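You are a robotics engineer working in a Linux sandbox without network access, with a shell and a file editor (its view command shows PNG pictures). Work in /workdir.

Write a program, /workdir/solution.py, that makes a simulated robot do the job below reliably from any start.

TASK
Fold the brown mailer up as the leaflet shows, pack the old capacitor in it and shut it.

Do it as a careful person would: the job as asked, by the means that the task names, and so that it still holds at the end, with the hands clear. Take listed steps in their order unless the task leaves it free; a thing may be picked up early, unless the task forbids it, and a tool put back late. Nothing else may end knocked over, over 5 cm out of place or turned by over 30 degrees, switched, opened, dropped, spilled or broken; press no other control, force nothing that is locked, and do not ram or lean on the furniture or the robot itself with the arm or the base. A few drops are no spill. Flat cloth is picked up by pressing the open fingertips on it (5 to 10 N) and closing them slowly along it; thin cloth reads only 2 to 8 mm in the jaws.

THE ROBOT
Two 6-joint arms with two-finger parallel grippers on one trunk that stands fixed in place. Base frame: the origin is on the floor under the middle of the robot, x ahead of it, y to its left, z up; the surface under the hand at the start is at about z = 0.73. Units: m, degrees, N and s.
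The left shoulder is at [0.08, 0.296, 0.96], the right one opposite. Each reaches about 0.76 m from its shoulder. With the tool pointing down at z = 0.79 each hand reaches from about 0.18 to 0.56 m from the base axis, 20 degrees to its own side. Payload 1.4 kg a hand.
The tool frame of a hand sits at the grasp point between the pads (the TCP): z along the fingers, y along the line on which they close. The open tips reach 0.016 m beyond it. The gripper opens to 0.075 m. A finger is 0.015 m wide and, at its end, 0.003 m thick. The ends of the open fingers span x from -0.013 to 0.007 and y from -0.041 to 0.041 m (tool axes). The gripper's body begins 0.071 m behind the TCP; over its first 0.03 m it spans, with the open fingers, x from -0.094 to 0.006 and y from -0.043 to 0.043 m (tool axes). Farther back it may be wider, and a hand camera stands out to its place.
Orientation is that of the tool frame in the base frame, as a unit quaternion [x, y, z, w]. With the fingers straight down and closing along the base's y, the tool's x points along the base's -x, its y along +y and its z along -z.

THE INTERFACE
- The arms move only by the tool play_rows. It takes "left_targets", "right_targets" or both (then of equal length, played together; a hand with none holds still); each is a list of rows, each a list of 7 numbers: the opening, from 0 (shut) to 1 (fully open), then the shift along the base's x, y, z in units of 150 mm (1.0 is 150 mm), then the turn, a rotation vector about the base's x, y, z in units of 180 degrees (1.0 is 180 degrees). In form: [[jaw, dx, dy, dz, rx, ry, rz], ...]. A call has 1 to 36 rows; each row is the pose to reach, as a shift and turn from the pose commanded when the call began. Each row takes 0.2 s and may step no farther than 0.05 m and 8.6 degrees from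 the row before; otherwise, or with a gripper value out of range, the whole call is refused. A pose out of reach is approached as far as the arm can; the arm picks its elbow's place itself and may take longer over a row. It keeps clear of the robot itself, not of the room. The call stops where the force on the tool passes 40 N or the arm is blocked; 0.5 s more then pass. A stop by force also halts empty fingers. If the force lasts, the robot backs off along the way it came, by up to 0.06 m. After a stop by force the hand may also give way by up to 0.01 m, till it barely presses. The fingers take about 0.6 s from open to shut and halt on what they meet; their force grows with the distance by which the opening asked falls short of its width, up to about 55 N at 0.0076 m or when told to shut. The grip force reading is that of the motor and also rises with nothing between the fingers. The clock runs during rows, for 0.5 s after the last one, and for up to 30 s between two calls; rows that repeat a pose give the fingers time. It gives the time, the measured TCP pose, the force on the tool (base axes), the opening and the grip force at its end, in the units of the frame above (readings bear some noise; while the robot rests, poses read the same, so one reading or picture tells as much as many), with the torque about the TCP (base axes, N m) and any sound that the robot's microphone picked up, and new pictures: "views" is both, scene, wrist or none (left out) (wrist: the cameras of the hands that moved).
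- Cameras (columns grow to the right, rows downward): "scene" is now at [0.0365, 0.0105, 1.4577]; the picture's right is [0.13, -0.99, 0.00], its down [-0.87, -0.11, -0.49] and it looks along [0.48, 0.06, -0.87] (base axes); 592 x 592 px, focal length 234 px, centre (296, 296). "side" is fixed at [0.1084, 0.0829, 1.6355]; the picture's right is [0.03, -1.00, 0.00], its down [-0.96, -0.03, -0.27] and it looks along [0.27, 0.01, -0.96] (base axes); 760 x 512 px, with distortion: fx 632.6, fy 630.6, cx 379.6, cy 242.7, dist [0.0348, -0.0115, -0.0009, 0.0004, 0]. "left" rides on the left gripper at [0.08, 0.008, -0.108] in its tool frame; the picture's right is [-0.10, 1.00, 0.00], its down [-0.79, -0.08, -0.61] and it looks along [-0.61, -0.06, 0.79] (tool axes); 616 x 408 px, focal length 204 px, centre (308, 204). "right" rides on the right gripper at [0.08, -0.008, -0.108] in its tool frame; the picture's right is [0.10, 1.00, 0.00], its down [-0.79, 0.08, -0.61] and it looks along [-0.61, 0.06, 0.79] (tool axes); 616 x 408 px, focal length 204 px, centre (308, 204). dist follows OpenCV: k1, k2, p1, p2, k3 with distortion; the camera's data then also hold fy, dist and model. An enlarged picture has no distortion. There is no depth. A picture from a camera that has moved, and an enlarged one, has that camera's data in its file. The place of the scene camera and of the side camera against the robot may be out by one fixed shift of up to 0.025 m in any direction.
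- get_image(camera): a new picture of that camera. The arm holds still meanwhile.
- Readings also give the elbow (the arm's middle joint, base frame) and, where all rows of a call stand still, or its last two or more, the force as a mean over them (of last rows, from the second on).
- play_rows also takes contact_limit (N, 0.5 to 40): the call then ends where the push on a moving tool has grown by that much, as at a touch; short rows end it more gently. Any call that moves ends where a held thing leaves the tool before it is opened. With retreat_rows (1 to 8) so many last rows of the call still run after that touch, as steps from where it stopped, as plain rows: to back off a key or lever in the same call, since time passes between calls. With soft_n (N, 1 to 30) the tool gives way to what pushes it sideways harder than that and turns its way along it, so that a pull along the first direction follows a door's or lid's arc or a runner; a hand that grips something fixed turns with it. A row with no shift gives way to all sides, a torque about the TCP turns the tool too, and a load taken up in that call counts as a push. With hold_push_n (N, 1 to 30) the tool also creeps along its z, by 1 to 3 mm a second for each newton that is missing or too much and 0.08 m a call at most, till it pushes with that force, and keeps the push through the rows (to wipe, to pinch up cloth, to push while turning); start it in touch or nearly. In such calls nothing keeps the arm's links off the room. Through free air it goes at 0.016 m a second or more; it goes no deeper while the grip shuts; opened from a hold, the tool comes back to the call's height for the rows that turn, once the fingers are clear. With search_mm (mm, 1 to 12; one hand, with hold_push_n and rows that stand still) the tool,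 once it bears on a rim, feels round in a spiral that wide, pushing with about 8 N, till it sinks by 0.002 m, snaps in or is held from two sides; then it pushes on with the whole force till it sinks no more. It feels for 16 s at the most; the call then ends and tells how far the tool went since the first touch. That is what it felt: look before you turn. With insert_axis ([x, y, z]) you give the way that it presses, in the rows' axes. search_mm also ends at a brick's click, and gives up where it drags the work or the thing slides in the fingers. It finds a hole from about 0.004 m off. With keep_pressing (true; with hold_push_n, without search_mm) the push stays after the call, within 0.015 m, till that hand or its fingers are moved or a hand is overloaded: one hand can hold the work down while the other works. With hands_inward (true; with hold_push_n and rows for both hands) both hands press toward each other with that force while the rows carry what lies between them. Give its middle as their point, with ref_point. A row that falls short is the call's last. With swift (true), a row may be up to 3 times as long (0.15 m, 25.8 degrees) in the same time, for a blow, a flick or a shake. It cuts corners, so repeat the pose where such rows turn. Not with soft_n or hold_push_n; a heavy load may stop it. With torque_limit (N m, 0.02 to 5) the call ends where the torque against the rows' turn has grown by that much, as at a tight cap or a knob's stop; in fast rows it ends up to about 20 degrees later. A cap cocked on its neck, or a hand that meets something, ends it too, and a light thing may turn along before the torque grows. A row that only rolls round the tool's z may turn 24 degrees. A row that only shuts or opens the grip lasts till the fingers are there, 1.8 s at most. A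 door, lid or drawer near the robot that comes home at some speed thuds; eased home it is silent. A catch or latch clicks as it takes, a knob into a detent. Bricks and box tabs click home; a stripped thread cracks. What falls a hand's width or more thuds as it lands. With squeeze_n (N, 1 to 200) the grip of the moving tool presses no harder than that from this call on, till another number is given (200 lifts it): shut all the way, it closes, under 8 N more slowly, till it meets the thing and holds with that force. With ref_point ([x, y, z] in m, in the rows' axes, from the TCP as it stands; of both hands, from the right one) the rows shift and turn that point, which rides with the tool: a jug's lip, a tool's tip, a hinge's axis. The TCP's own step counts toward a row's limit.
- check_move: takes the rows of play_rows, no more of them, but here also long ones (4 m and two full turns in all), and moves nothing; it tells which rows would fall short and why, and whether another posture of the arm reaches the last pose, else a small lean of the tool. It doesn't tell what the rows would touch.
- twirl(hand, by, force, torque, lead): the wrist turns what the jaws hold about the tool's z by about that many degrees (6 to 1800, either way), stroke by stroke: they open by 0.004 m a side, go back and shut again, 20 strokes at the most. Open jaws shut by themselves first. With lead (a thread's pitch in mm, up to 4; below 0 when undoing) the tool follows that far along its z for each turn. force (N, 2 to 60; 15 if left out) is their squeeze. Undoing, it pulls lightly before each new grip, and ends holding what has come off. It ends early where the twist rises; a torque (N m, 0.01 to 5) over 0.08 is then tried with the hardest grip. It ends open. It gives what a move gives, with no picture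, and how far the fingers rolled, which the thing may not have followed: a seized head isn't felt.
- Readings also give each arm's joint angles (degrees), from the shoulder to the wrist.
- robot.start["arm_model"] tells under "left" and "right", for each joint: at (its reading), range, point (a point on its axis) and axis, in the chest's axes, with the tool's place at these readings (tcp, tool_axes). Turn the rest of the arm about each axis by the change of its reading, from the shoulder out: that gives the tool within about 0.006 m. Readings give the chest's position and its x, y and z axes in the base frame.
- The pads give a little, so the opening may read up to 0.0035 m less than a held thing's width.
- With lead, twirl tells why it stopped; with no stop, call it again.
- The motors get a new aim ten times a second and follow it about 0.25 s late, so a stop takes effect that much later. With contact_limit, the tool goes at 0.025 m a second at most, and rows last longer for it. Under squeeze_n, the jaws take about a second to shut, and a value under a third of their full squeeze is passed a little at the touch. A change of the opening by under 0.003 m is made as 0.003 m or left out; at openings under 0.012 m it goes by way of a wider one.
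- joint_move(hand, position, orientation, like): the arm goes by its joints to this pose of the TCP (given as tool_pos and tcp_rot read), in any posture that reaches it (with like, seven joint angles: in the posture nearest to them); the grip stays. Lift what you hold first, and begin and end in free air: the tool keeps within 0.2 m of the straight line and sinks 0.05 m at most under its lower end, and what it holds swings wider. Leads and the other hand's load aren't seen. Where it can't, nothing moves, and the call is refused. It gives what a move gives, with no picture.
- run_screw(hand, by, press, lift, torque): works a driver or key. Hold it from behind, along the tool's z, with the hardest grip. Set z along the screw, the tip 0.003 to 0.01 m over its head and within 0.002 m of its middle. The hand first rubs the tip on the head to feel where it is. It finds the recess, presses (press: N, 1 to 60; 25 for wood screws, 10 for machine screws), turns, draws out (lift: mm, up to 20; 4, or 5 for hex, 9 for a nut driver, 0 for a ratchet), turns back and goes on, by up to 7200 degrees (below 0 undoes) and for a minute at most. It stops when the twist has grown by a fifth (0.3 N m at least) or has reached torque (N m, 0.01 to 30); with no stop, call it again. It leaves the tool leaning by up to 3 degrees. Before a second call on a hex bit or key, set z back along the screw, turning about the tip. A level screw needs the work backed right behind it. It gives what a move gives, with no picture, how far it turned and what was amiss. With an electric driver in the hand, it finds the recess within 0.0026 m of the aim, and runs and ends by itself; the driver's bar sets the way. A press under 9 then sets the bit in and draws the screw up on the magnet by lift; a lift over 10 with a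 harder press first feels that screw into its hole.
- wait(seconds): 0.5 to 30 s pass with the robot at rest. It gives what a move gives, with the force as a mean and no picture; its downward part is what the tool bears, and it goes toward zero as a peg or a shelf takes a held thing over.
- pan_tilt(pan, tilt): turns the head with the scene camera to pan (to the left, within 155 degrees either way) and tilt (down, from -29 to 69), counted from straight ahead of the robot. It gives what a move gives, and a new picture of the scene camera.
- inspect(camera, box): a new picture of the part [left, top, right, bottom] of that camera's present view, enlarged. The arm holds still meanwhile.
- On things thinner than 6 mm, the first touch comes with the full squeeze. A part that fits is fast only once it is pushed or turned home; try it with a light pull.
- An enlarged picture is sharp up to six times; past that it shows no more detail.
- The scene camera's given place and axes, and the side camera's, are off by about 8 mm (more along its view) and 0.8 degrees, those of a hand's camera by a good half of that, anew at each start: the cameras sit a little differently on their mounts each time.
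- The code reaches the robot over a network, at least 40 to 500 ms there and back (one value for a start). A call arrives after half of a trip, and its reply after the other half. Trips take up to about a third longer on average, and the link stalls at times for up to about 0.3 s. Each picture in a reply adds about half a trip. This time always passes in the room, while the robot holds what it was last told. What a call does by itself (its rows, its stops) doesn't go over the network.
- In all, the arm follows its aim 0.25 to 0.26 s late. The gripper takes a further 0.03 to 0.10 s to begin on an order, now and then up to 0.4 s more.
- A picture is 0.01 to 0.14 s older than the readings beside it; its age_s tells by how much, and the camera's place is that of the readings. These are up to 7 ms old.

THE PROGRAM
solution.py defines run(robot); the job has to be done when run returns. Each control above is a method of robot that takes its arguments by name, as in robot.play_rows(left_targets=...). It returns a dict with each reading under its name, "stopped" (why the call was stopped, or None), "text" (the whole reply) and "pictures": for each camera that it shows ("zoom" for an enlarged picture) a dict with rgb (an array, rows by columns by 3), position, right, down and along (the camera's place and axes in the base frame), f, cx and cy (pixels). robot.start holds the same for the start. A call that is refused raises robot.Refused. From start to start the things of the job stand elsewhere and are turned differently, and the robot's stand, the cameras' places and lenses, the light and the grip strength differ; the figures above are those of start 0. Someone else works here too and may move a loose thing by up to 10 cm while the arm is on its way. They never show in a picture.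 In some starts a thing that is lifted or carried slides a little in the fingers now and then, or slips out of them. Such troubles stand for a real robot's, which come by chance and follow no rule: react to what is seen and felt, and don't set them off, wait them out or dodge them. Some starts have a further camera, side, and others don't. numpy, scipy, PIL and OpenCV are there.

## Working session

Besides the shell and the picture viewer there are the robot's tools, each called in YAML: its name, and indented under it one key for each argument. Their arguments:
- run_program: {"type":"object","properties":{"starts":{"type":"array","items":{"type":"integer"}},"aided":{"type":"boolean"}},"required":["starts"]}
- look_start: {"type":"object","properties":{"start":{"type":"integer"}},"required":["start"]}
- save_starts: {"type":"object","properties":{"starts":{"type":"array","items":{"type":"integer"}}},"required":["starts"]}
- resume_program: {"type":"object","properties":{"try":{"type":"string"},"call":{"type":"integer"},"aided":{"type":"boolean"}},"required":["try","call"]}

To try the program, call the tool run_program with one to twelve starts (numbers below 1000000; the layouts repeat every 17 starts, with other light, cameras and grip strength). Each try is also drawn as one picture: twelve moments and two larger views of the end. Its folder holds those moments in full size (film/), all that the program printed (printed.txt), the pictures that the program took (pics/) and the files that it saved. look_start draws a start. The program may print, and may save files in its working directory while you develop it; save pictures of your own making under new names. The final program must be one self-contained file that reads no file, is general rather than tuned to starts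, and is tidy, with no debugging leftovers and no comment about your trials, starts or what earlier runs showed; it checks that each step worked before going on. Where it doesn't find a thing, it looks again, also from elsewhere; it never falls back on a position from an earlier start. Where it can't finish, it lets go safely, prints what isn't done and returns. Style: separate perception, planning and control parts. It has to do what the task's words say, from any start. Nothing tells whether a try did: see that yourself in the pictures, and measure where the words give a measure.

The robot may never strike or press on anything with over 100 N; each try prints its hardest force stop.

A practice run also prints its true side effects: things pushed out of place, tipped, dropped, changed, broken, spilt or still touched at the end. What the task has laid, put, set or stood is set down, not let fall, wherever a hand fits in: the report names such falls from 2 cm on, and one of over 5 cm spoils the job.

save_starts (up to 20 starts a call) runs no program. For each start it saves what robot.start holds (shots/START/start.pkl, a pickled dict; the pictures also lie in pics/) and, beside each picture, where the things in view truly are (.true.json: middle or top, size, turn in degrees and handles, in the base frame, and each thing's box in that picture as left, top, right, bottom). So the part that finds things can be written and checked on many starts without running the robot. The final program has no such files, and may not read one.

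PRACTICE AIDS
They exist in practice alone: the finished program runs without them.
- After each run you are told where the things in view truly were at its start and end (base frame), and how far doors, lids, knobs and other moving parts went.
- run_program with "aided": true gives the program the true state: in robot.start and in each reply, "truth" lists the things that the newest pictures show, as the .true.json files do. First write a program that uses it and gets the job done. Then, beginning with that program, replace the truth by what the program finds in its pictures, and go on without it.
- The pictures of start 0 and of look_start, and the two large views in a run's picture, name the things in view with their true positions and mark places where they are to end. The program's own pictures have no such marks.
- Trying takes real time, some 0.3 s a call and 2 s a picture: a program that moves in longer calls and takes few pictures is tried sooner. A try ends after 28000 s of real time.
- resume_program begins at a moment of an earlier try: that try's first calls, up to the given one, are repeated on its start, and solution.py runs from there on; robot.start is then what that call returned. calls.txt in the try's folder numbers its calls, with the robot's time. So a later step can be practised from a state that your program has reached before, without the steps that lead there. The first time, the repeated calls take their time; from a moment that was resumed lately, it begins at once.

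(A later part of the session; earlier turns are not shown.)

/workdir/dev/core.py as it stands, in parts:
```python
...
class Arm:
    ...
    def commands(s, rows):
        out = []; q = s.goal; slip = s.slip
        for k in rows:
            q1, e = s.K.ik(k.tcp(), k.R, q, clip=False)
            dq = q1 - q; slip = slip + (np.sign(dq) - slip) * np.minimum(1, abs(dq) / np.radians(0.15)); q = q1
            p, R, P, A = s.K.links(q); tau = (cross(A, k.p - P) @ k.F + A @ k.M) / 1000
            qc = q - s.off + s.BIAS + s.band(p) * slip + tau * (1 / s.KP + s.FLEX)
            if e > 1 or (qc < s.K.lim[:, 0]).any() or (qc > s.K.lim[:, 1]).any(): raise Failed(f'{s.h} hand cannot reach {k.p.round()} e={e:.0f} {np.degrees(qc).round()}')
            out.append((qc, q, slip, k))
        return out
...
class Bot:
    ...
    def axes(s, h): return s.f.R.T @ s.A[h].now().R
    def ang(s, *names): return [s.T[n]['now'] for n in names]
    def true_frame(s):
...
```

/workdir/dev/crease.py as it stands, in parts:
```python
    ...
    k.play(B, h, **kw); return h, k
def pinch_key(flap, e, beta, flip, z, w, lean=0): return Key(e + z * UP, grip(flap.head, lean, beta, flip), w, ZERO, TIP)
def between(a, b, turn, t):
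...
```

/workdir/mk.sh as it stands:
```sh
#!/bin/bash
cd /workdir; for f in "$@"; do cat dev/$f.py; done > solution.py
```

```bash
cd /workdir && sed -i 's/cross(A, k.p - P) @ k.F + A @ k.M)/cross(A, k.p - P) @ k.F)/' dev/core.py && sed -i 's/def pinch_key(flap, e, beta, flip, z, w, lean=0): return Key(e + z \* UP, grip(flap.head, lean, beta, flip), w, ZERO, TIP)/def pinch_key(flap, e, beta, flip, z, w, lean=0): return Key(e + z * UP, grip(flap.head, lean, beta, flip), w, ZERO, TIP, ZERO)/' dev/crease.py && ./mk.sh core box plan crease e1 && python3 tmp/dry.py
```

```text
stroke ['front'] 0->70 right [ 45. -54.   0.] 40 -1 score 9
stroke ['front'] 0->130 right [ 45. -54.   0.] 40 -1 score 9
stroke ['front'] 0->162 right [ 45. -54.   0.] 40 -1 score 9
carry left [-45. -54.   0.] 0 1 score 12
stroke ['tuck'] 0->75 right [  0.  209.8   0. ] -40 1 score 9Traceback (most recent call last):
  File "/workdir/tmp/dry.py", line 36, in <module>
    with contextlib.redirect_stdout(buf): run(F)
                                          ~~~^^^
  File "<string>", line 424, in run
  File "<string>", line 395, in stroke
  File "<string>", line 371, in play
  File "<string>", line 364, in say
  File "<string>", line 168, in ang
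KeyError: 'tuck flap'
```

```bash
cd /workdir && sed -i "s/return \[s.T\[n\]\['now'\] for n in names\]/return [s.T[n]['now'] if n in s.T else None for n in names]/" dev/core.py && ./mk.sh core box plan crease e1 && python3 tmp/dry.py
```

```text
stroke ['front'] 0->70 right [ 45. -54.   0.] 40 -1 score 9
stroke ['front'] 0->130 right [ 45. -54.   0.] 40 -1 score 9
stroke ['front'] 0->162 right [ 45. -54.   0.] 40 -1 score 9
carry left [-45. -54.   0.] 0 1 score 12
stroke ['tuck'] 0->75 right [  0.  209.8   0. ] -40 1 score 9
stroke ['tuck'] 0->105 right [  0.  209.8   0. ] -40 1 score 9
stroke [('top', 1), ('inner', 1)] 0->75 left [148.   0.   0.] -10 1 score 11
stroke [('top', -1), ('inner', -1)] 0->75 left [-148.    0.    0.] 20 -1 score 11
dry ok 62 calls 533 rows
```

run_program:
  starts: [12]
  aided: true

```text
start 12: the program crashed; ended at 88 s after 39 calls; force stops 0; side effects: none; picture: runs/029_start12/film.png
truly, at the start (base frame, m): brown mailer middle [0.408, -0.046, 0.731], turned -96.0 degrees; old capacitor middle [0.505, -0.298, 0.746], turned -76.0 degrees; brown mailer inside top [0.412, -0.046, 0.733], turned -96.0 degrees; brown mailer left front ear middle [0.343, 0.076, 0.731], turned to -0.0 degrees (shut 90.0, open 0.0); brown mailer left outer wall middle [0.421, 0.073, 0.731], turned to -0.0 degrees (shut 90.0, open 0.0); brown mailer front wall middle [0.329, -0.037, 0.731], turned to 0.0 degrees (shut 90.0, open 0.0); brown mailer left wall top middle [0.424, 0.101, 0.731], turned to 0.0 degrees (shut 90.0, open 0.0); brown mailer left inner wall middle [0.427, 0.129, 0.731], turned to 0.0 degrees (shut 90.0, open 0.0); brown mailer left back ear middle [0.498, 0.059, 0.731], turned to 0.0 degrees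 (shut 90.0, open 0.0); brown mailer right inner wall middle [0.389, -0.221, 0.731], turned to 0.0 degrees (shut 90.0, open 0.0); brown mailer right front ear middle [0.318, -0.15, 0.731], turned to -0.0 degrees (shut 90.0, open 0.0); brown mailer right wall top middle [0.392, -0.193, 0.731], turned to 0.0 degrees (shut 90.0, open 0.0); brown mailer back wall middle [0.487, -0.054, 0.731], turned to -0.0 degrees (shut 90.0, open 0.0); brown mailer right outer wall middle [0.395, -0.164, 0.731], turned to -0.0 degrees (shut 90.0, open 0.0); brown mailer right back ear middle [0.473, -0.167, 0.731], turned to 0.0 degrees (shut 90.0, open 0.0); brown mailer left lid wing middle [0.577, 0.037, 0.731], turned to 0.0 degrees (shut 90.0, open 0.0)
truly, at the end (base frame, m): brown mailer middle [0.408, -0.046, 0.731], turned -96.0 degrees; old capacitor middle [0.505, -0.298, 0.746], turned -76.0 degrees; brown mailer inside top [0.412, -0.046, 0.733], turned -96.0 degrees; brown mailer right inner wall middle [0.389, -0.221, 0.732], turned to -0.0 degrees (shut 90.0, open 0.0); brown mailer right wall top middle [0.392, -0.193, 0.732], turned to -0.0 degrees (shut 90.0, open 0.0); brown mailer right front ear middle [0.318, -0.15, 0.732], turned to 0.0 degrees (shut 90.0, open 0.0); brown mailer right outer wall middle [0.395, -0.164, 0.732], turned to 0.0 degrees (shut 90.0, open 0.0); brown mailer left inner wall middle [0.427, 0.13, 0.732], turned to -0.0 degrees (shut 90.0, open 0.0); brown mailer left front ear middle [0.343, 0.076, 0.732], turned to 0.0 degrees (shut 90.0, open 0.0); brown mailer right back ear middle [0.473, -0.167, 0.732], turned to -0.0 degrees (shut 90.0, open 0.0); brown mailer left wall top middle [0.424, 0.101, 0.732], turned to -0.0 degrees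 (shut 90.0, open 0.0); brown mailer left outer wall middle [0.421, 0.073, 0.732], turned to 0.0 degrees (shut 90.0, open 0.0); brown mailer front wall middle [0.329, -0.037, 0.732], turned to 0.0 degrees (shut 90.0, open 0.0); brown mailer right lid wing middle [0.555, -0.163, 0.732], turned to -0.0 degrees (shut 90.0, open 0.0); brown mailer left back ear middle [0.498, 0.059, 0.732], turned to -0.0 degrees (shut 90.0, open 0.0); brown mailer back wall middle [0.487, -0.054, 0.732], turned to 0.0 degrees (shut 90.0, open 0.0)
truly, parts that move: brown mailer left front ear turns from 90 (shut) to 0 (open) degrees: -0 at the start, -0 to -0 on the way, 0 at the end; brown mailer left outer wall turns from 90 (shut) to 0 (open) degrees: -0 at the start, -0 to -0 on the way, 0 at the end; brown mailer front wall turns from 90 (shut) to 0 (open) degrees: 0 at the start, 0 to 0.1 on the way, 0 at the end; brown mailer left wall top turns from 90 (shut) to 0 (open) degrees: 0 at the start, 0 to 0 on the way, -0 at the end; brown mailer left inner wall turns from 90 (shut) to 0 (open) degrees: 0 at the start, 0 to 0 on the way, -0 at the end; brown mailer left back ear turns from 90 (shut) to 0 (open) degrees: 0 at the start, 0 to 0 on the way, -0 at the end; brown mailer right inner wall turns from 90 (shut) to 0 (open) degrees: 0 at the start, 0 to 0 on the way, -0 at the end; brown mailer right front ear turns from 90 (shut) to 0 (open) degrees: -0 at the start, -0 to -0 on the way, 0 at the end
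stroke ['front'] 0->70 right [ 45. -54.   0.] 40 -1 score 9
  shut: w 62.0 lean -0.1 d 13.9 z 2.1 [0.0]
  top 63: w 46.0 lean 48.4 d 12.7 z 11.6 [0.0]
rest |  | box [0. 0. 1.] -96.0 t0
stroke ['front'] 0->130 right [ 45. -54.   0.] 40 -1 score 9
  shut: w 57.7 lean 0.2 d 13.8 z 2.2 [-0.0]
  top 63: w 45.5 lean 48.5 d 12.8 z 11.5 [0.1]
rest |  | box [0. 0. 1.] -96.0 t0
stroke ['front'] 0->162 right [ 45. -54.   0.] 40 -1 score 9
  shut: w 58.1 lean 0.4 d 13.5 z 2.1 [0.0]
  top 64: w 48.8 lean 48.6 d 11.2 z 11.5 [0.0]
rest |  | box [0. 0. 1.] -96.0 t0
carry left [-45. -54.   0.] 0 1 score 12
carried |  | box [0. 0. 1.] -96.0 t0
stroke ['tuck'] 0->75 right [  0.  209.8   0. ] -40 -1 score -12
Traceback (most recent call last):
  File "solution.py", line 424, in run
    h,k=stroke(B,TUCK,t); sense(B); B.show('rest')
        ~~~~~~^^^^^^^^^^
  File "solution.py", line 395, in stroke
    k.play(B, h, **kw); return h, k
    ~~~~~~^^^^^^^^^^^^
  File "solution.py", line 367, in play
    travel(B, h, s.key(l0, w=OPEN, up=80, F=0))
    ~~~~~~^^^^^^^^^^^^^^^^^^^^^^^^^^^^^^^^^^^^^
  File "solution.py", line 309, in travel
    def travel(B, h, key): B.send({h: B.A[h].commands(glide(B, h, B.f.key(key)))})
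                                      ~~~~~~~~~~~~~~~^^^^^^^^^^^^^^^^^^^^^^^^^^^
  File "solution.py", line 105, in commands
    if e > 1 or (qc < s.K.lim[:, 0]).any() or (qc > s.K.lim[:, 1]).any(): raise Failed(f'{s.h} hand cannot reach {k.p.round()} e={e:.0f} {np.degrees(qc).round()}')
                                                                          ^^^^^^^^^^^^^^^^^^^^^^^^^^^^^^^^^^^^^^^^^^^^^^^^^^^^^^^^^^^^^^^^^^^^^^^^^^^^^^^^^^^^^^^^^
<run_path>.Failed: right hand cannot reach [592. -66. 813.] e=26 [  9.  86.  16.  70.  51. 107.]
```

```bash
cd /workdir && ls dev runs tmp && wc -l dev/*.py
```

```text
dev:
base.py
box.py
core.py
crease.py
curl0.py
curl1.py
e1.py
e2.py
e3.py
e4.py
e5.py
e6.py
e7.py
e8.py
e9.py
flat.py
kin.py
mot.py
plan.py
setup12.py

runs:
002_start1
003_start1
004_start12
005_start12
005_start15
006_start12
007_start11
008_start12
009_start12
010_start12
011_start12
012_start12
013_start12
014_start12
015_start12
016_start12
017_start12
018_start12
019_start12
020_start12
021_start12
022_start12
023_start12
024_start12
025_start12
026_start12
027_start12
028_start12
029_start12

tmp:
a.png
b.png
cal.pkl
dry.py
geo.py
mont.py
p1.py
p2.py
t1.py
t2.py
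t3.py
t4.py
t5.py
t6.py
t7.py
   63 dev/base.py
   89 dev/box.py
  189 dev/core.py
   80 dev/crease.py
   27 dev/curl0.py
   28 dev/curl1.py
   12 dev/e1.py
   19 dev/e2.py
   22 dev/e3.py
   19 dev/e4.py
   13 dev/e5.py
   15 dev/e6.py
   29 dev/e7.py
   18 dev/e8.py
   32 dev/e9.py
   52 dev/flat.py
   38 dev/kin.py
  108 dev/mot.py
   58 dev/plan.py
   15 dev/setup12.py
  926 total
```

```bash
cd /workdir && cat dev/core.py dev/box.py
```

```text
import re, time, pickle
import numpy as np, cv2
from scipy.spatial.transform import Rotation
np.set_printoptions(precision=3, suppress=True, linewidth=200)
HANDS = ('left', 'right')
X, Y, UP = np.eye(3)
DOWN = np.diag([-1., 1, -1])
OPEN = 75.
def vec(*a): return np.array(a, float)
def sind(a): return np.sin(np.radians(a))
def cosd(a): return np.cos(np.radians(a))
def norm(v): return float(np.linalg.norm(v))
def spin(a, t):
    x, y, z = a; c, s = np.cos(t), np.sin(t); C = 1 - c
    return np.array([[c+x*x*C, x*y*C-z*s, x*z*C+y*s], [x*y*C+z*s, c+y*y*C, y*z*C-x*s], [x*z*C-y*s, y*z*C+x*s, c+z*z*C]])
def expm(v):
    t = norm(v); return np.eye(3) if t < 1e-12 else spin(np.asarray(v) / t, t)
def logm(R):
    v = vec(R[2, 1]-R[1, 2], R[0, 2]-R[2, 0], R[1, 0]-R[0, 1]) / 2; s = norm(v); c = (np.trace(R) - 1) / 2
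    if s < 1e-4 and c < 0: return Rotation.from_matrix(R).as_rotvec()
    return v if s < 1e-9 else v / s * np.arctan2(s, c)
def Rx(d): return spin(X, np.radians(d))
def Ry(d): return spin(Y, np.radians(d))
def Rz(d): return spin(UP, np.radians(d))
def cross(a, b):
    return np.stack([a[..., 1]*b[..., 2]-a[..., 2]*b[..., 1], a[..., 2]*b[..., 0]-a[..., 0]*b[..., 2], a[..., 0]*b[..., 1]-a[..., 1]*b[..., 0]], -1)
def project(c, P):
    d = np.asarray(P, float) - np.asarray(c['position']) * 1000; z = d @ c['along']
    return np.stack([d @ c['right'] / z * c['f'] + c['cx'], d @ c['down'] / z * c['f'] + c['cy']], -1)
class Failed(Exception): pass
class Chain:
    USED = [0, 1, 3, 4, 5, 6]
    def __init__(s, start, h):
        m = start['arm_model'][h]; U = s.USED
        o = vec(0, 0, round(start['chest position'][2], 3))
        s.at = np.radians(m['at'])[U]; s.lim = np.radians(m['range'])[U]
        s.pt = (np.array(m['point'])[U] + o) * 1000; s.ax = np.array(m['axis'])[U]; s.ax /= np.linalg.norm(s.ax, axis=1)[:, None]
        s.tcp = (np.array(m['tcp']) + o) * 1000
        u, _, vt = np.linalg.svd(np.array(m['tool_axes']).T); s.R = u @ vt
    def links(s, q):
        R = np.eye(3); t = np.zeros(3); P = []; A = []
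        for i in range(6):
            P.append(R @ s.pt[i] + t); A.append(R @ s.ax[i])
            Ri = spin(s.ax[i], q[i] - s.at[i]); t = t + R @ (s.pt[i] - Ri @ s.pt[i]); R = R @ Ri
        return R @ s.tcp + t, R @ s.R, np.array(P), np.array(A)
    def fk(s, q): return s.links(q)[:2]
    def ik(s, p, R, q, it=40, clip=True):
        q = np.array(q, float)
        for _ in range(it):
            p1, R1, P, A = s.links(q); e = np.r_[p - p1, 200 * logm(R @ R1.T)]
            if norm(e) < 0.02: break
            J = np.vstack([cross(A, p1 - P).T, 200 * A.T])
            d = np.linalg.solve(J.T @ J + 10 * np.eye(6), J.T @ e)
            q = q + d * min(1, 0.5 / np.abs(d).max())
            if clip: q = np.clip(q, s.lim[:, 0], s.lim[:, 1])
        return q, norm(e)
class Key:
    """p: where the tool point `at` (x, side, z) is to be; side -1/+1 is a finger's inner face, 0 the middle"""
    def __init__(s, p=None, R=None, w=None, F=None, at=None, M=None, bite=0.):
        s.p = None if p is None else np.asarray(p, float); s.R = R; s.w = w; s.F = None if F is None else np.asarray(F, float); s.at = at
        s.M = None if M is None else np.asarray(M, float); s.bite = bite
    def offset(s, at=None):
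        x, side, z = at or s.at; return vec(x, side * s.w / 2, z)
    def tcp(s): return s.p - s.R @ s.offset()
    def point(s, at): return s.tcp() + s.R @ s.offset(at)
TIP = (0, 0, 16)
ZERO = np.zeros(3)
def fill(start, keys, step=25, turn=6):
    out = []; a = start
    for k in keys:
        at = k.at or a.at; p0 = a.point(at)
        b = Key(p0 if k.p is None else k.p, a.R if k.R is None else k.R, a.w if k.w is None else k.w, a.F if k.F is None else k.F, at, a.M if k.M is None else k.M, k.bite)
        v = logm(b.R @ a.R.T)
        n = int(np.ceil(max(1, norm(b.p - p0) / step, np.degrees(norm(v)) / turn, norm(b.F - a.F) / 4, abs(b.w - a.w) / (step * 2)) - 1e-6))
        for t in np.arange(1, n + 1) / n:
            out.append(Key(p0 + (b.p - p0) * t, expm(v * t) @ a.R, a.w + (b.w - a.w) * t, a.F + (b.F - a.F) * t, at, a.M + (b.M - a.M) * t, b.bite))
        a = b
    return out
class Arm:
    KP = vec(80, 80, 80, 10, 10, 10); FLEX = np.radians([.08, .08, .08, .65, .65, .65]); BIAS = np.radians([0, -.12, 0, 0, 0, 0])
    def __init__(s, start, h):
        s.h = h; s.K = Chain(start, h); s.off = np.zeros(6); s.read(start); s.jaw = min(OPEN, s.opening); s.resync()
    def read(s, r):
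        h = s.h
        s.q = s.K.ik(np.array(r[h + '_tool_pos']) * 1000, Rotation.from_quat(r[h + '_tcp_rot']).as_matrix(), np.radians(r[h + '_joint angles'])[Chain.USED], it=3, clip=False)[0]
        s.opening = r[h + '_opening'] * 1000
    def resync(s):
        s.qc = s.q.copy(); s.goal = s.q + s.off; s.slip = np.zeros(6); p, R = s.K.fk(s.goal); s.key = Key(p, R, s.jaw, ZERO, (0, 0, 0), ZERO)
    def torque(s): return s.KP * (s.qc - s.q - s.BIAS)
    def joints(s): return s.q + s.off - s.FLEX * s.torque()
    def now(s):
        p, R = s.K.fk(s.joints()); return Key(p, R, s.opening, ZERO, (0, 0, 0), ZERO)
    def band(s, p):
        return np.radians([.3, .6 + 3e-3 * (np.hypot(*(p - s.K.pt[0])[:2]) - 330), .55, .45, .5, .5])
    def force(s, at=TIP):
        p, R, P, A = s.K.links(s.joints()); wt = 1 / (s.band(p) * s.KP)
        return np.linalg.lstsq(cross(A, s.now().point(at) - P) / 1000 * wt[:, None], s.torque() * wt, rcond=None)[0]
    def commands(s, rows):
        out = []; q = s.goal; slip = s.slip
        for k in rows:
            q1, e = s.K.ik(k.tcp(), k.R, q, clip=False)
            dq = q1 - q; slip = slip + (np.sign(dq) - slip) * np.minimum(1, abs(dq) / np.radians(0.15)); q = q1
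            p, R, P, A = s.K.links(q); tau = (cross(A, k.p - P) @ k.F) / 1000
            qc = q - s.off + s.BIAS + s.band(p) * slip + tau * (1 / s.KP + s.FLEX)
            if e > 1 or (qc < s.K.lim[:, 0]).any() or (qc > s.K.lim[:, 1]).any(): raise Failed(f'{s.h} hand cannot reach {k.p.round()} e={e:.0f} {np.degrees(qc).round()}')
            out.append((qc, q, slip, k))
        return out
class Frame:
    def __init__(s, t=ZERO, yaw=0.): s.t = np.asarray(t, float); s.yaw = yaw; s.R = Rz(yaw)
    def out(s, p): return s.t + np.asarray(p, float) @ s.R.T
    def into(s, p): return (np.asarray(p, float) - s.t) @ s.R
    def key(s, k):
        f = lambda v: None if v is None else s.R @ v
        return Key(None if k.p is None else s.out(k.p), f(k.R), k.w, f(k.F), k.at, f(k.M), k.bite)
class Bot:
    def __init__(s, robot):
        s.r = robot; s.last = dict(robot.start); s.A = {h: Arm(robot.start, h) for h in HANDS}; s.f = Frame(); s.T = {}; s.note(robot.start)
    def note(s, r):
        s.last = {**s.last, **r}
        if 'left_joint angles' in r:
            for a in s.A.values(): a.read(r)
        for t in r.get('truth', []): s.T[t['name'].replace('brown mailer', '').strip()] = t
        return r
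    def jm(s, h, p, R):
        a = s.A[h]; q, e = a.K.ik(np.asarray(p, float), R, a.goal); pc, Rc = a.K.fk(q - a.off)
        s.note(s.r.joint_move(hand=h, position=(pc / 1000).tolist(), orientation=Rotation.from_matrix(Rc).as_quat().tolist()))
        a.qc = q - a.off; a.goal = q; a.slip = np.zeros(6); a.key = Key(p, R, a.jaw, ZERO, (0, 0, 0), ZERO)
    def send(s, C, **kw):
        n = max(map(len, C.values())); todo = [{h: v[min(i, len(v) - 1)] for h, v in C.items()} for i in range(n)]
        while todo:
            # split steps that the robot would refuse
            prev = {h: s.A[h].qc for h in C}; batch = []
            while todo and len(batch) < 36:
                row = todo[0]; big = 0
                for h in C:
                    (p0, R0), (p1, R1) = s.A[h].K.fk(prev[h]), s.A[h].K.fk(row[h][0])
                    big = max(big, norm(p1 - p0) / 48, np.degrees(norm(logm(R1 @ R0.T))) / 8.3)
                if big > 1: row = {h: (prev[h] + (row[h][0] - prev[h]) / np.ceil(big * 1.1),) + row[h][1:] for h in C}
                else: todo.pop(0)
                batch.append(row); prev = {h: row[h][0] for h in C}
            args = {}
            for h in C:
                a = s.A[h]; p0, R0 = a.K.fk(a.qc); args[h + '_targets'] = rows = []
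                for row in batch:
                    p, R = a.K.fk(row[h][0]); k = row[h][3]
                    rows.append([float(np.clip((k.w - k.bite) / OPEN, 0, 1))] + np.r_[(p - p0) / 150, logm(R @ R0.T) / np.pi].tolist())
            r = s.note(s.r.play_rows(**args, **kw))
            extra = [l for l in r['text'].split('\n') if l and not l.startswith(('stops so', 'left_', 'right_', 'chest', 'head', 'time', 'left joints', 'right joints'))]
            if extra: print('  NOTE', extra)
            done = len(batch)
            if r['stopped']:
                m = re.search(r'row (\d+)', r['stopped']); done = int(m.group(1)) if m else done
            for h in C:
                a = s.A[h]; a.qc, a.goal, a.slip, a.key = batch[done - 1][h]; a.jaw = a.key.w
            if r['stopped']:
                if 'left the tool' in r['stopped']:
                    for h in C: s.A[h].qc = s.A[h].q.copy()
                    todo = batch[done - 1:] + todo; continue
                for h in C: s.A[h].resync()
                raise Failed(r['stopped'])
            if any('out of reach' in l or 'would meet' in l for l in extra): raise Failed('short')
        return r
    def plan(s, h, keys, step=25, turn=6): return s.A[h].commands(fill(s.A[h].key, [s.f.key(k) for k in keys], step, turn))
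    def go(s, h, *keys, step=25, turn=6, **kw): return s.send({h: s.plan(h, keys, step, turn)}, **kw)
    def go2(s, plans, step=25, turn=6, **kw): return s.send({h: s.plan(h, k, step, turn) for h, k in plans.items()}, **kw)
    def tip(s, h, at=TIP): return s.f.into(s.A[h].now().point(at))
    def axes(s, h): return s.f.R.T @ s.A[h].now().R
    def ang(s, *names): return [s.T[n]['now'] if n in s.T else None for n in names]
    def true_frame(s):
        """floor pose from the truth's hinge pivots"""
        t = s.T['']; c = np.array(t['centre']) * 1000; return Frame(vec(c[0], c[1], 730), t['yaw'])
    def show(s, tag, h=None):
        o = tag
        if h:
            a = s.A[h]; p = s.tip(h, a.key.at); o += f' p {p.round(1)} err {(p - s.f.into(a.key.p)).round(1)} w {a.opening:.1f} F {(s.f.R.T @ a.force(a.key.at)).round(1)}'
        o += ' | ' + ' '.join(f"{''.join(w[0] for w in n.split())}={t['now']:.0f}" for n, t in sorted(s.T.items()) if 'now' in t and abs(t['now']) > 1.5)
        t = s.T['']; print(o + f" | box {s.f.into(np.array(t['centre']) * 1000).round()} {t['yaw']} t{t['tilt']}")
    def look(s, size=150, c=(0, 0, 30), cam='scene'):
        pic = s.r.start['pictures'][cam]; u = project(pic, s.f.out(c)); w = size * pic['f'] / 750
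        return s.note(s.r.inspect(camera=cam, box=[int(u[0] - w), int(u[1] - w), int(u[0] + w), int(u[1] + w)]))
def grip(head, lean=0., beta=0., flip=1):
    """jaws close along `head`; lean>0: the hand's top goes toward `head`; beta tilts it along the hinge"""
    return Rz(head) @ Ry(lean) @ Rx(beta) @ DOWN @ Rz(90 * flip)
def setup(robot, home=True):
    B = Bot(robot); B.A['left'].off = np.radians([-0.07, 0.64, -0.34, 0.25, 0.56, -0.46]); B.A['right'].off = np.radians([-0.33, -1.03, 2.23, -3.0, -0.2, 3.0])
    for a in B.A.values(): a.resync()
    B.f = Frame([408, -46, 730], -96.2)
    if home: B.jm('left', vec(330, 200, 920), DOWN); B.jm('right', vec(330, -280, 920), DOWN)
    return B
TABLE = 730.
def mirrored(half): return half + [(-x, y) for x, y in half[::-1]]
def panel_table():
    """name -> (parent, point on the crease, direction from the crease into the panel, outline), all on the flat blank"""
    T = {'floor': (None, None, None, mirrored([(93.3, -54), (93.3, 54)])),
         'front': ('floor', (0, -54), (0, -1), mirrored([(0.1, -95), (5.5, -96.3), (9.3, -100), (10.6, -105.2), (90, -105.2), (90, -54)])),
         'back': ('floor', (0, 54), (0, 1), mirrored([(90, 54), (90, 105)])),
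         'lid': ('back', (0, 105), (0, 1), mirrored([(82.5, 105), (82.5, 209.8)])),
         'tuck': ('lid', (0, 209.8), (0, 1), mirrored([(78, 209.8), (78, 233), (76.3, 241.4), (71.6, 248.6), (64.4, 253.3), (56, 255)]))}
    ear = [(90, 57.5), (136, 57.5), (140, 62), (140, 88), (115.5, 102.3), (90, 103.5)]
    for s in (1, -1):
        for name, parent, x, pts in (
                ('front ear', 'front', 90, [(x, -y) for x, y in ear[::-1]]), ('back ear', 'back', 90, ear),
                ('outer', 'floor', 93.3, [(93.3, -55.5), (144.3, -55.5), (144.3, 55.5), (93.3, 55.5)]),
                ('top', ('outer', s), 144.3, [(144.3, -52), (151.2, -52), (151.2, 52), (144.3, 52)]),
                ('inner', ('top', s), 151.2, [(151.2, -52), (201, -49), (201, -38), (204, -37), (204, -20), (201, -19), (201, 19), (204, 20), (204, 37), (201, 38), (201, 49), (151.2, 52)]),
                ('wing', 'lid', 81.7, [(81.7, 108), (92, 110), (103, 119.5), (115, 135), (124.5, 152), (124.5, 188), (81.7, 203)])):
            T[name, s] = (parent, (s * x, 0), (s, 0), [(s * a, b) for a, b in pts][::s])
    return T
PANELS = panel_table()
CREASES = [n for n in PANELS if n != 'floor']
def placements(angles):
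    """name -> (R, t) that takes a flat-blank point (z = 0 at mid-thickness) into the box frame"""
    out = {}
    for name, (parent, at, way, _) in PANELS.items():
        if parent is None: out[name] = (np.eye(3), vec(0, 0, 1.5)); continue
        R, t = out[parent]; c = vec(*at, 0); Q = spin(vec(way[1], -way[0], 0), np.radians(angles.get(name, 0)))
        out[name] = (R @ Q, t + R @ (c - Q @ c))
    return out
def panel_cloud(outline, step=7):
    P = np.array(outline, float); pts = []
    for a, b in zip(P, np.roll(P, -1, 0)):
        n = int(np.ceil(norm(b - a) / step)); pts += [a + (b - a) * k / n for k in range(n)]
    lo, hi = P.min(0), P.max(0)
    pts += [(x, y) for x in np.arange(lo[0] + 6, hi[0], 12) for y in np.arange(lo[1] + 6, hi[1], 12) if cv2.pointPolygonTest(P.astype('f4'), (x, y), False) > 0]
    return np.c_[np.array(pts), np.zeros(len(pts))]
CLOUDS = {n: panel_cloud(v[3]) for n, v in PANELS.items()}
def box_cloud(angles, names=None):
    return np.vstack([CLOUDS[n] @ R.T + t for n, (R, t) in placements(angles).items() if names is None or n in names])
def hand_gap(P, w, tip=-100.):
    """rough distance from points in the tool frame to the hand; fingers count only behind z = -tip"""
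    x, y, z = P[..., 0], abs(P[..., 1]), P[..., 2]; u = 16 - z
    thick = np.minimum(3 + np.maximum(0.13 * u, 3.5 + 0.43 * (u - 27)), 25)
    side = np.maximum(7 + 0.8 * u, 48 + 1.84 * (u - 51))
    finger = np.max([x - 6, (-x - side) * np.where(u > 51, .48, .78), -x - 94, w / 2 - y, y - w / 2 - thick, -u, u - 87, tip - u], 0)
    body = np.max([x - 6, -x - 94, y - 47, z + 71, -z - 103], 0)
    motor = np.maximum(np.hypot(x + 44, y) - 36, np.maximum(z + 100, -z - 200))
    stalk = np.max([x - 90, -x, y - 14, z + 103, -z - 130], 0)
    camera = np.sqrt((x - 86) ** 2 + y ** 2 + (z + 116) ** 2) - 26
    return np.min([finger, body, motor, stalk, camera], 0)
def hand_balls():
    """(x, y, z, radius) that cover the hand behind the fingers"""
    B = [(x, y, -86, 17) for x in (-80, -44, -8) for y in (-33, 0, 33)] + [(-44, 0, z, 36) for z in (-125, -165)] + [(x, 0, -116, 14) for x in (15, 40, 60)] + [(86, 0, -116, 24)]
    return np.array(B + [(-8, 0, -15, 14), (-20, 0, -42, 26), (-65, 0, -62, 22)], float)
BALLS = hand_balls()
class Reach:
    """closed-form kinematics for many poses at once"""
    def __init__(s, K):
        P, q = K.pt, K.at; s.base = P[0].copy(); s.base[2] = P[1][2]; s.lim = np.degrees(K.lim)
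        s.r0 = np.hypot(*(P[1] - P[0])[:2]); s.l1 = norm(P[2] - P[1]); s.l2 = norm(P[3] - P[2])
        W = P[4] + K.ax[4] * ((P[5] - P[4]) @ K.ax[4]); s.l3 = norm(W - P[3]); s.w = (W - K.tcp) @ K.R
        d = P[3] - P[2]; s.bend = q[1] + q[2] - np.arctan2(np.hypot(d[0], d[1]), d[2]); s.side = np.sign(K.ax[0][2])
    def solve(s, p, R):
        W = p + R @ s.w; d = W - s.base; q1 = np.arctan2(d[:, 1], d[:, 0]); o = 0 * q1
        r = np.stack([np.cos(q1), np.sin(q1), o], 1); t = np.stack([-np.sin(q1), np.cos(q1), o], 1); z = R[:, :, 2]
        phi = np.arctan2((z * r).sum(1), z[:, 2]) % (2 * np.pi); q5 = np.arccos(np.clip((z * t).sum(1), -1, 1))
        e = r * np.sin(phi)[:, None] + UP * np.cos(phi)[:, None]; x0 = r * np.cos(phi)[:, None] - UP * np.sin(phi)[:, None]
        q6 = np.arctan2((R[:, :, 0] * cross(z, x0)).sum(1), (R[:, :, 0] * x0).sum(1))
        J4 = W - s.l3 * e; a = ((J4 - s.base) * r).sum(1) - s.r0; b = J4[:, 2] - s.base[2]; D = np.hypot(a, b)
        g = np.arccos(np.clip((D ** 2 - s.l1 ** 2 - s.l2 ** 2) / (2 * s.l1 * s.l2), -1, 1))
        q2 = np.arctan2(a, b) - np.arctan2(s.l2 * np.sin(g), s.l1 + s.l2 * np.cos(g)); q3 = g + s.bend
        q = np.degrees(np.stack([s.side * q1, q2, q3, phi - q2 - q3, np.pi / 2 + s.side * (q5 - np.pi / 2), s.side * q6], 1))
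        margin = np.minimum(np.minimum(q - s.lim[:, 0], s.lim[:, 1] - q).min(1), (s.l1 + s.l2 - 12 - D) / 3)
        margin = np.minimum(margin, 68 - abs(q[:, 4] - 90))
        E = s.base + r * (s.r0 + s.l1 * np.sin(q2))[:, None] + UP * (s.l1 * np.cos(q2))[:, None]
        n = r * -np.cos(phi)[:, None] + UP * np.sin(phi)[:, None]
        arm = np.stack([E + (J4 - E) * k for k in (0, .25, .5, .75, 1)] + [W + 45 * n], 1)
        hand = p[:, None] + BALLS[:, :3] @ R.transpose(0, 2, 1)
        return q, margin, np.concatenate([hand, arm], 1)
RADII = np.r_[BALLS[:, 3], 50, 45, 45, 42, 42, 38]
def poses(keys, frame):
    return frame.out(np.array([k.tcp() for k in keys])), frame.R @ np.array([k.R for k in keys])
def room_gap(C):
    """clearance of the arm's balls from the table and from the robot's own platform"""
    n = len(BALLS) - 3; table = (C[:, :n, 2] - RADII[:n]).min(1) - TABLE
    d = np.maximum(np.stack([C[..., 0] - 150, C[..., 2] - 895], -1), 0)
    return table, (np.linalg.norm(d, axis=-1) - RADII).min(1)
def arms_gap(A, B):
    return (np.linalg.norm(A[:, :, None] - B[:, None], axis=-1) - RADII[:, None] - RADII).min((1, 2))
```

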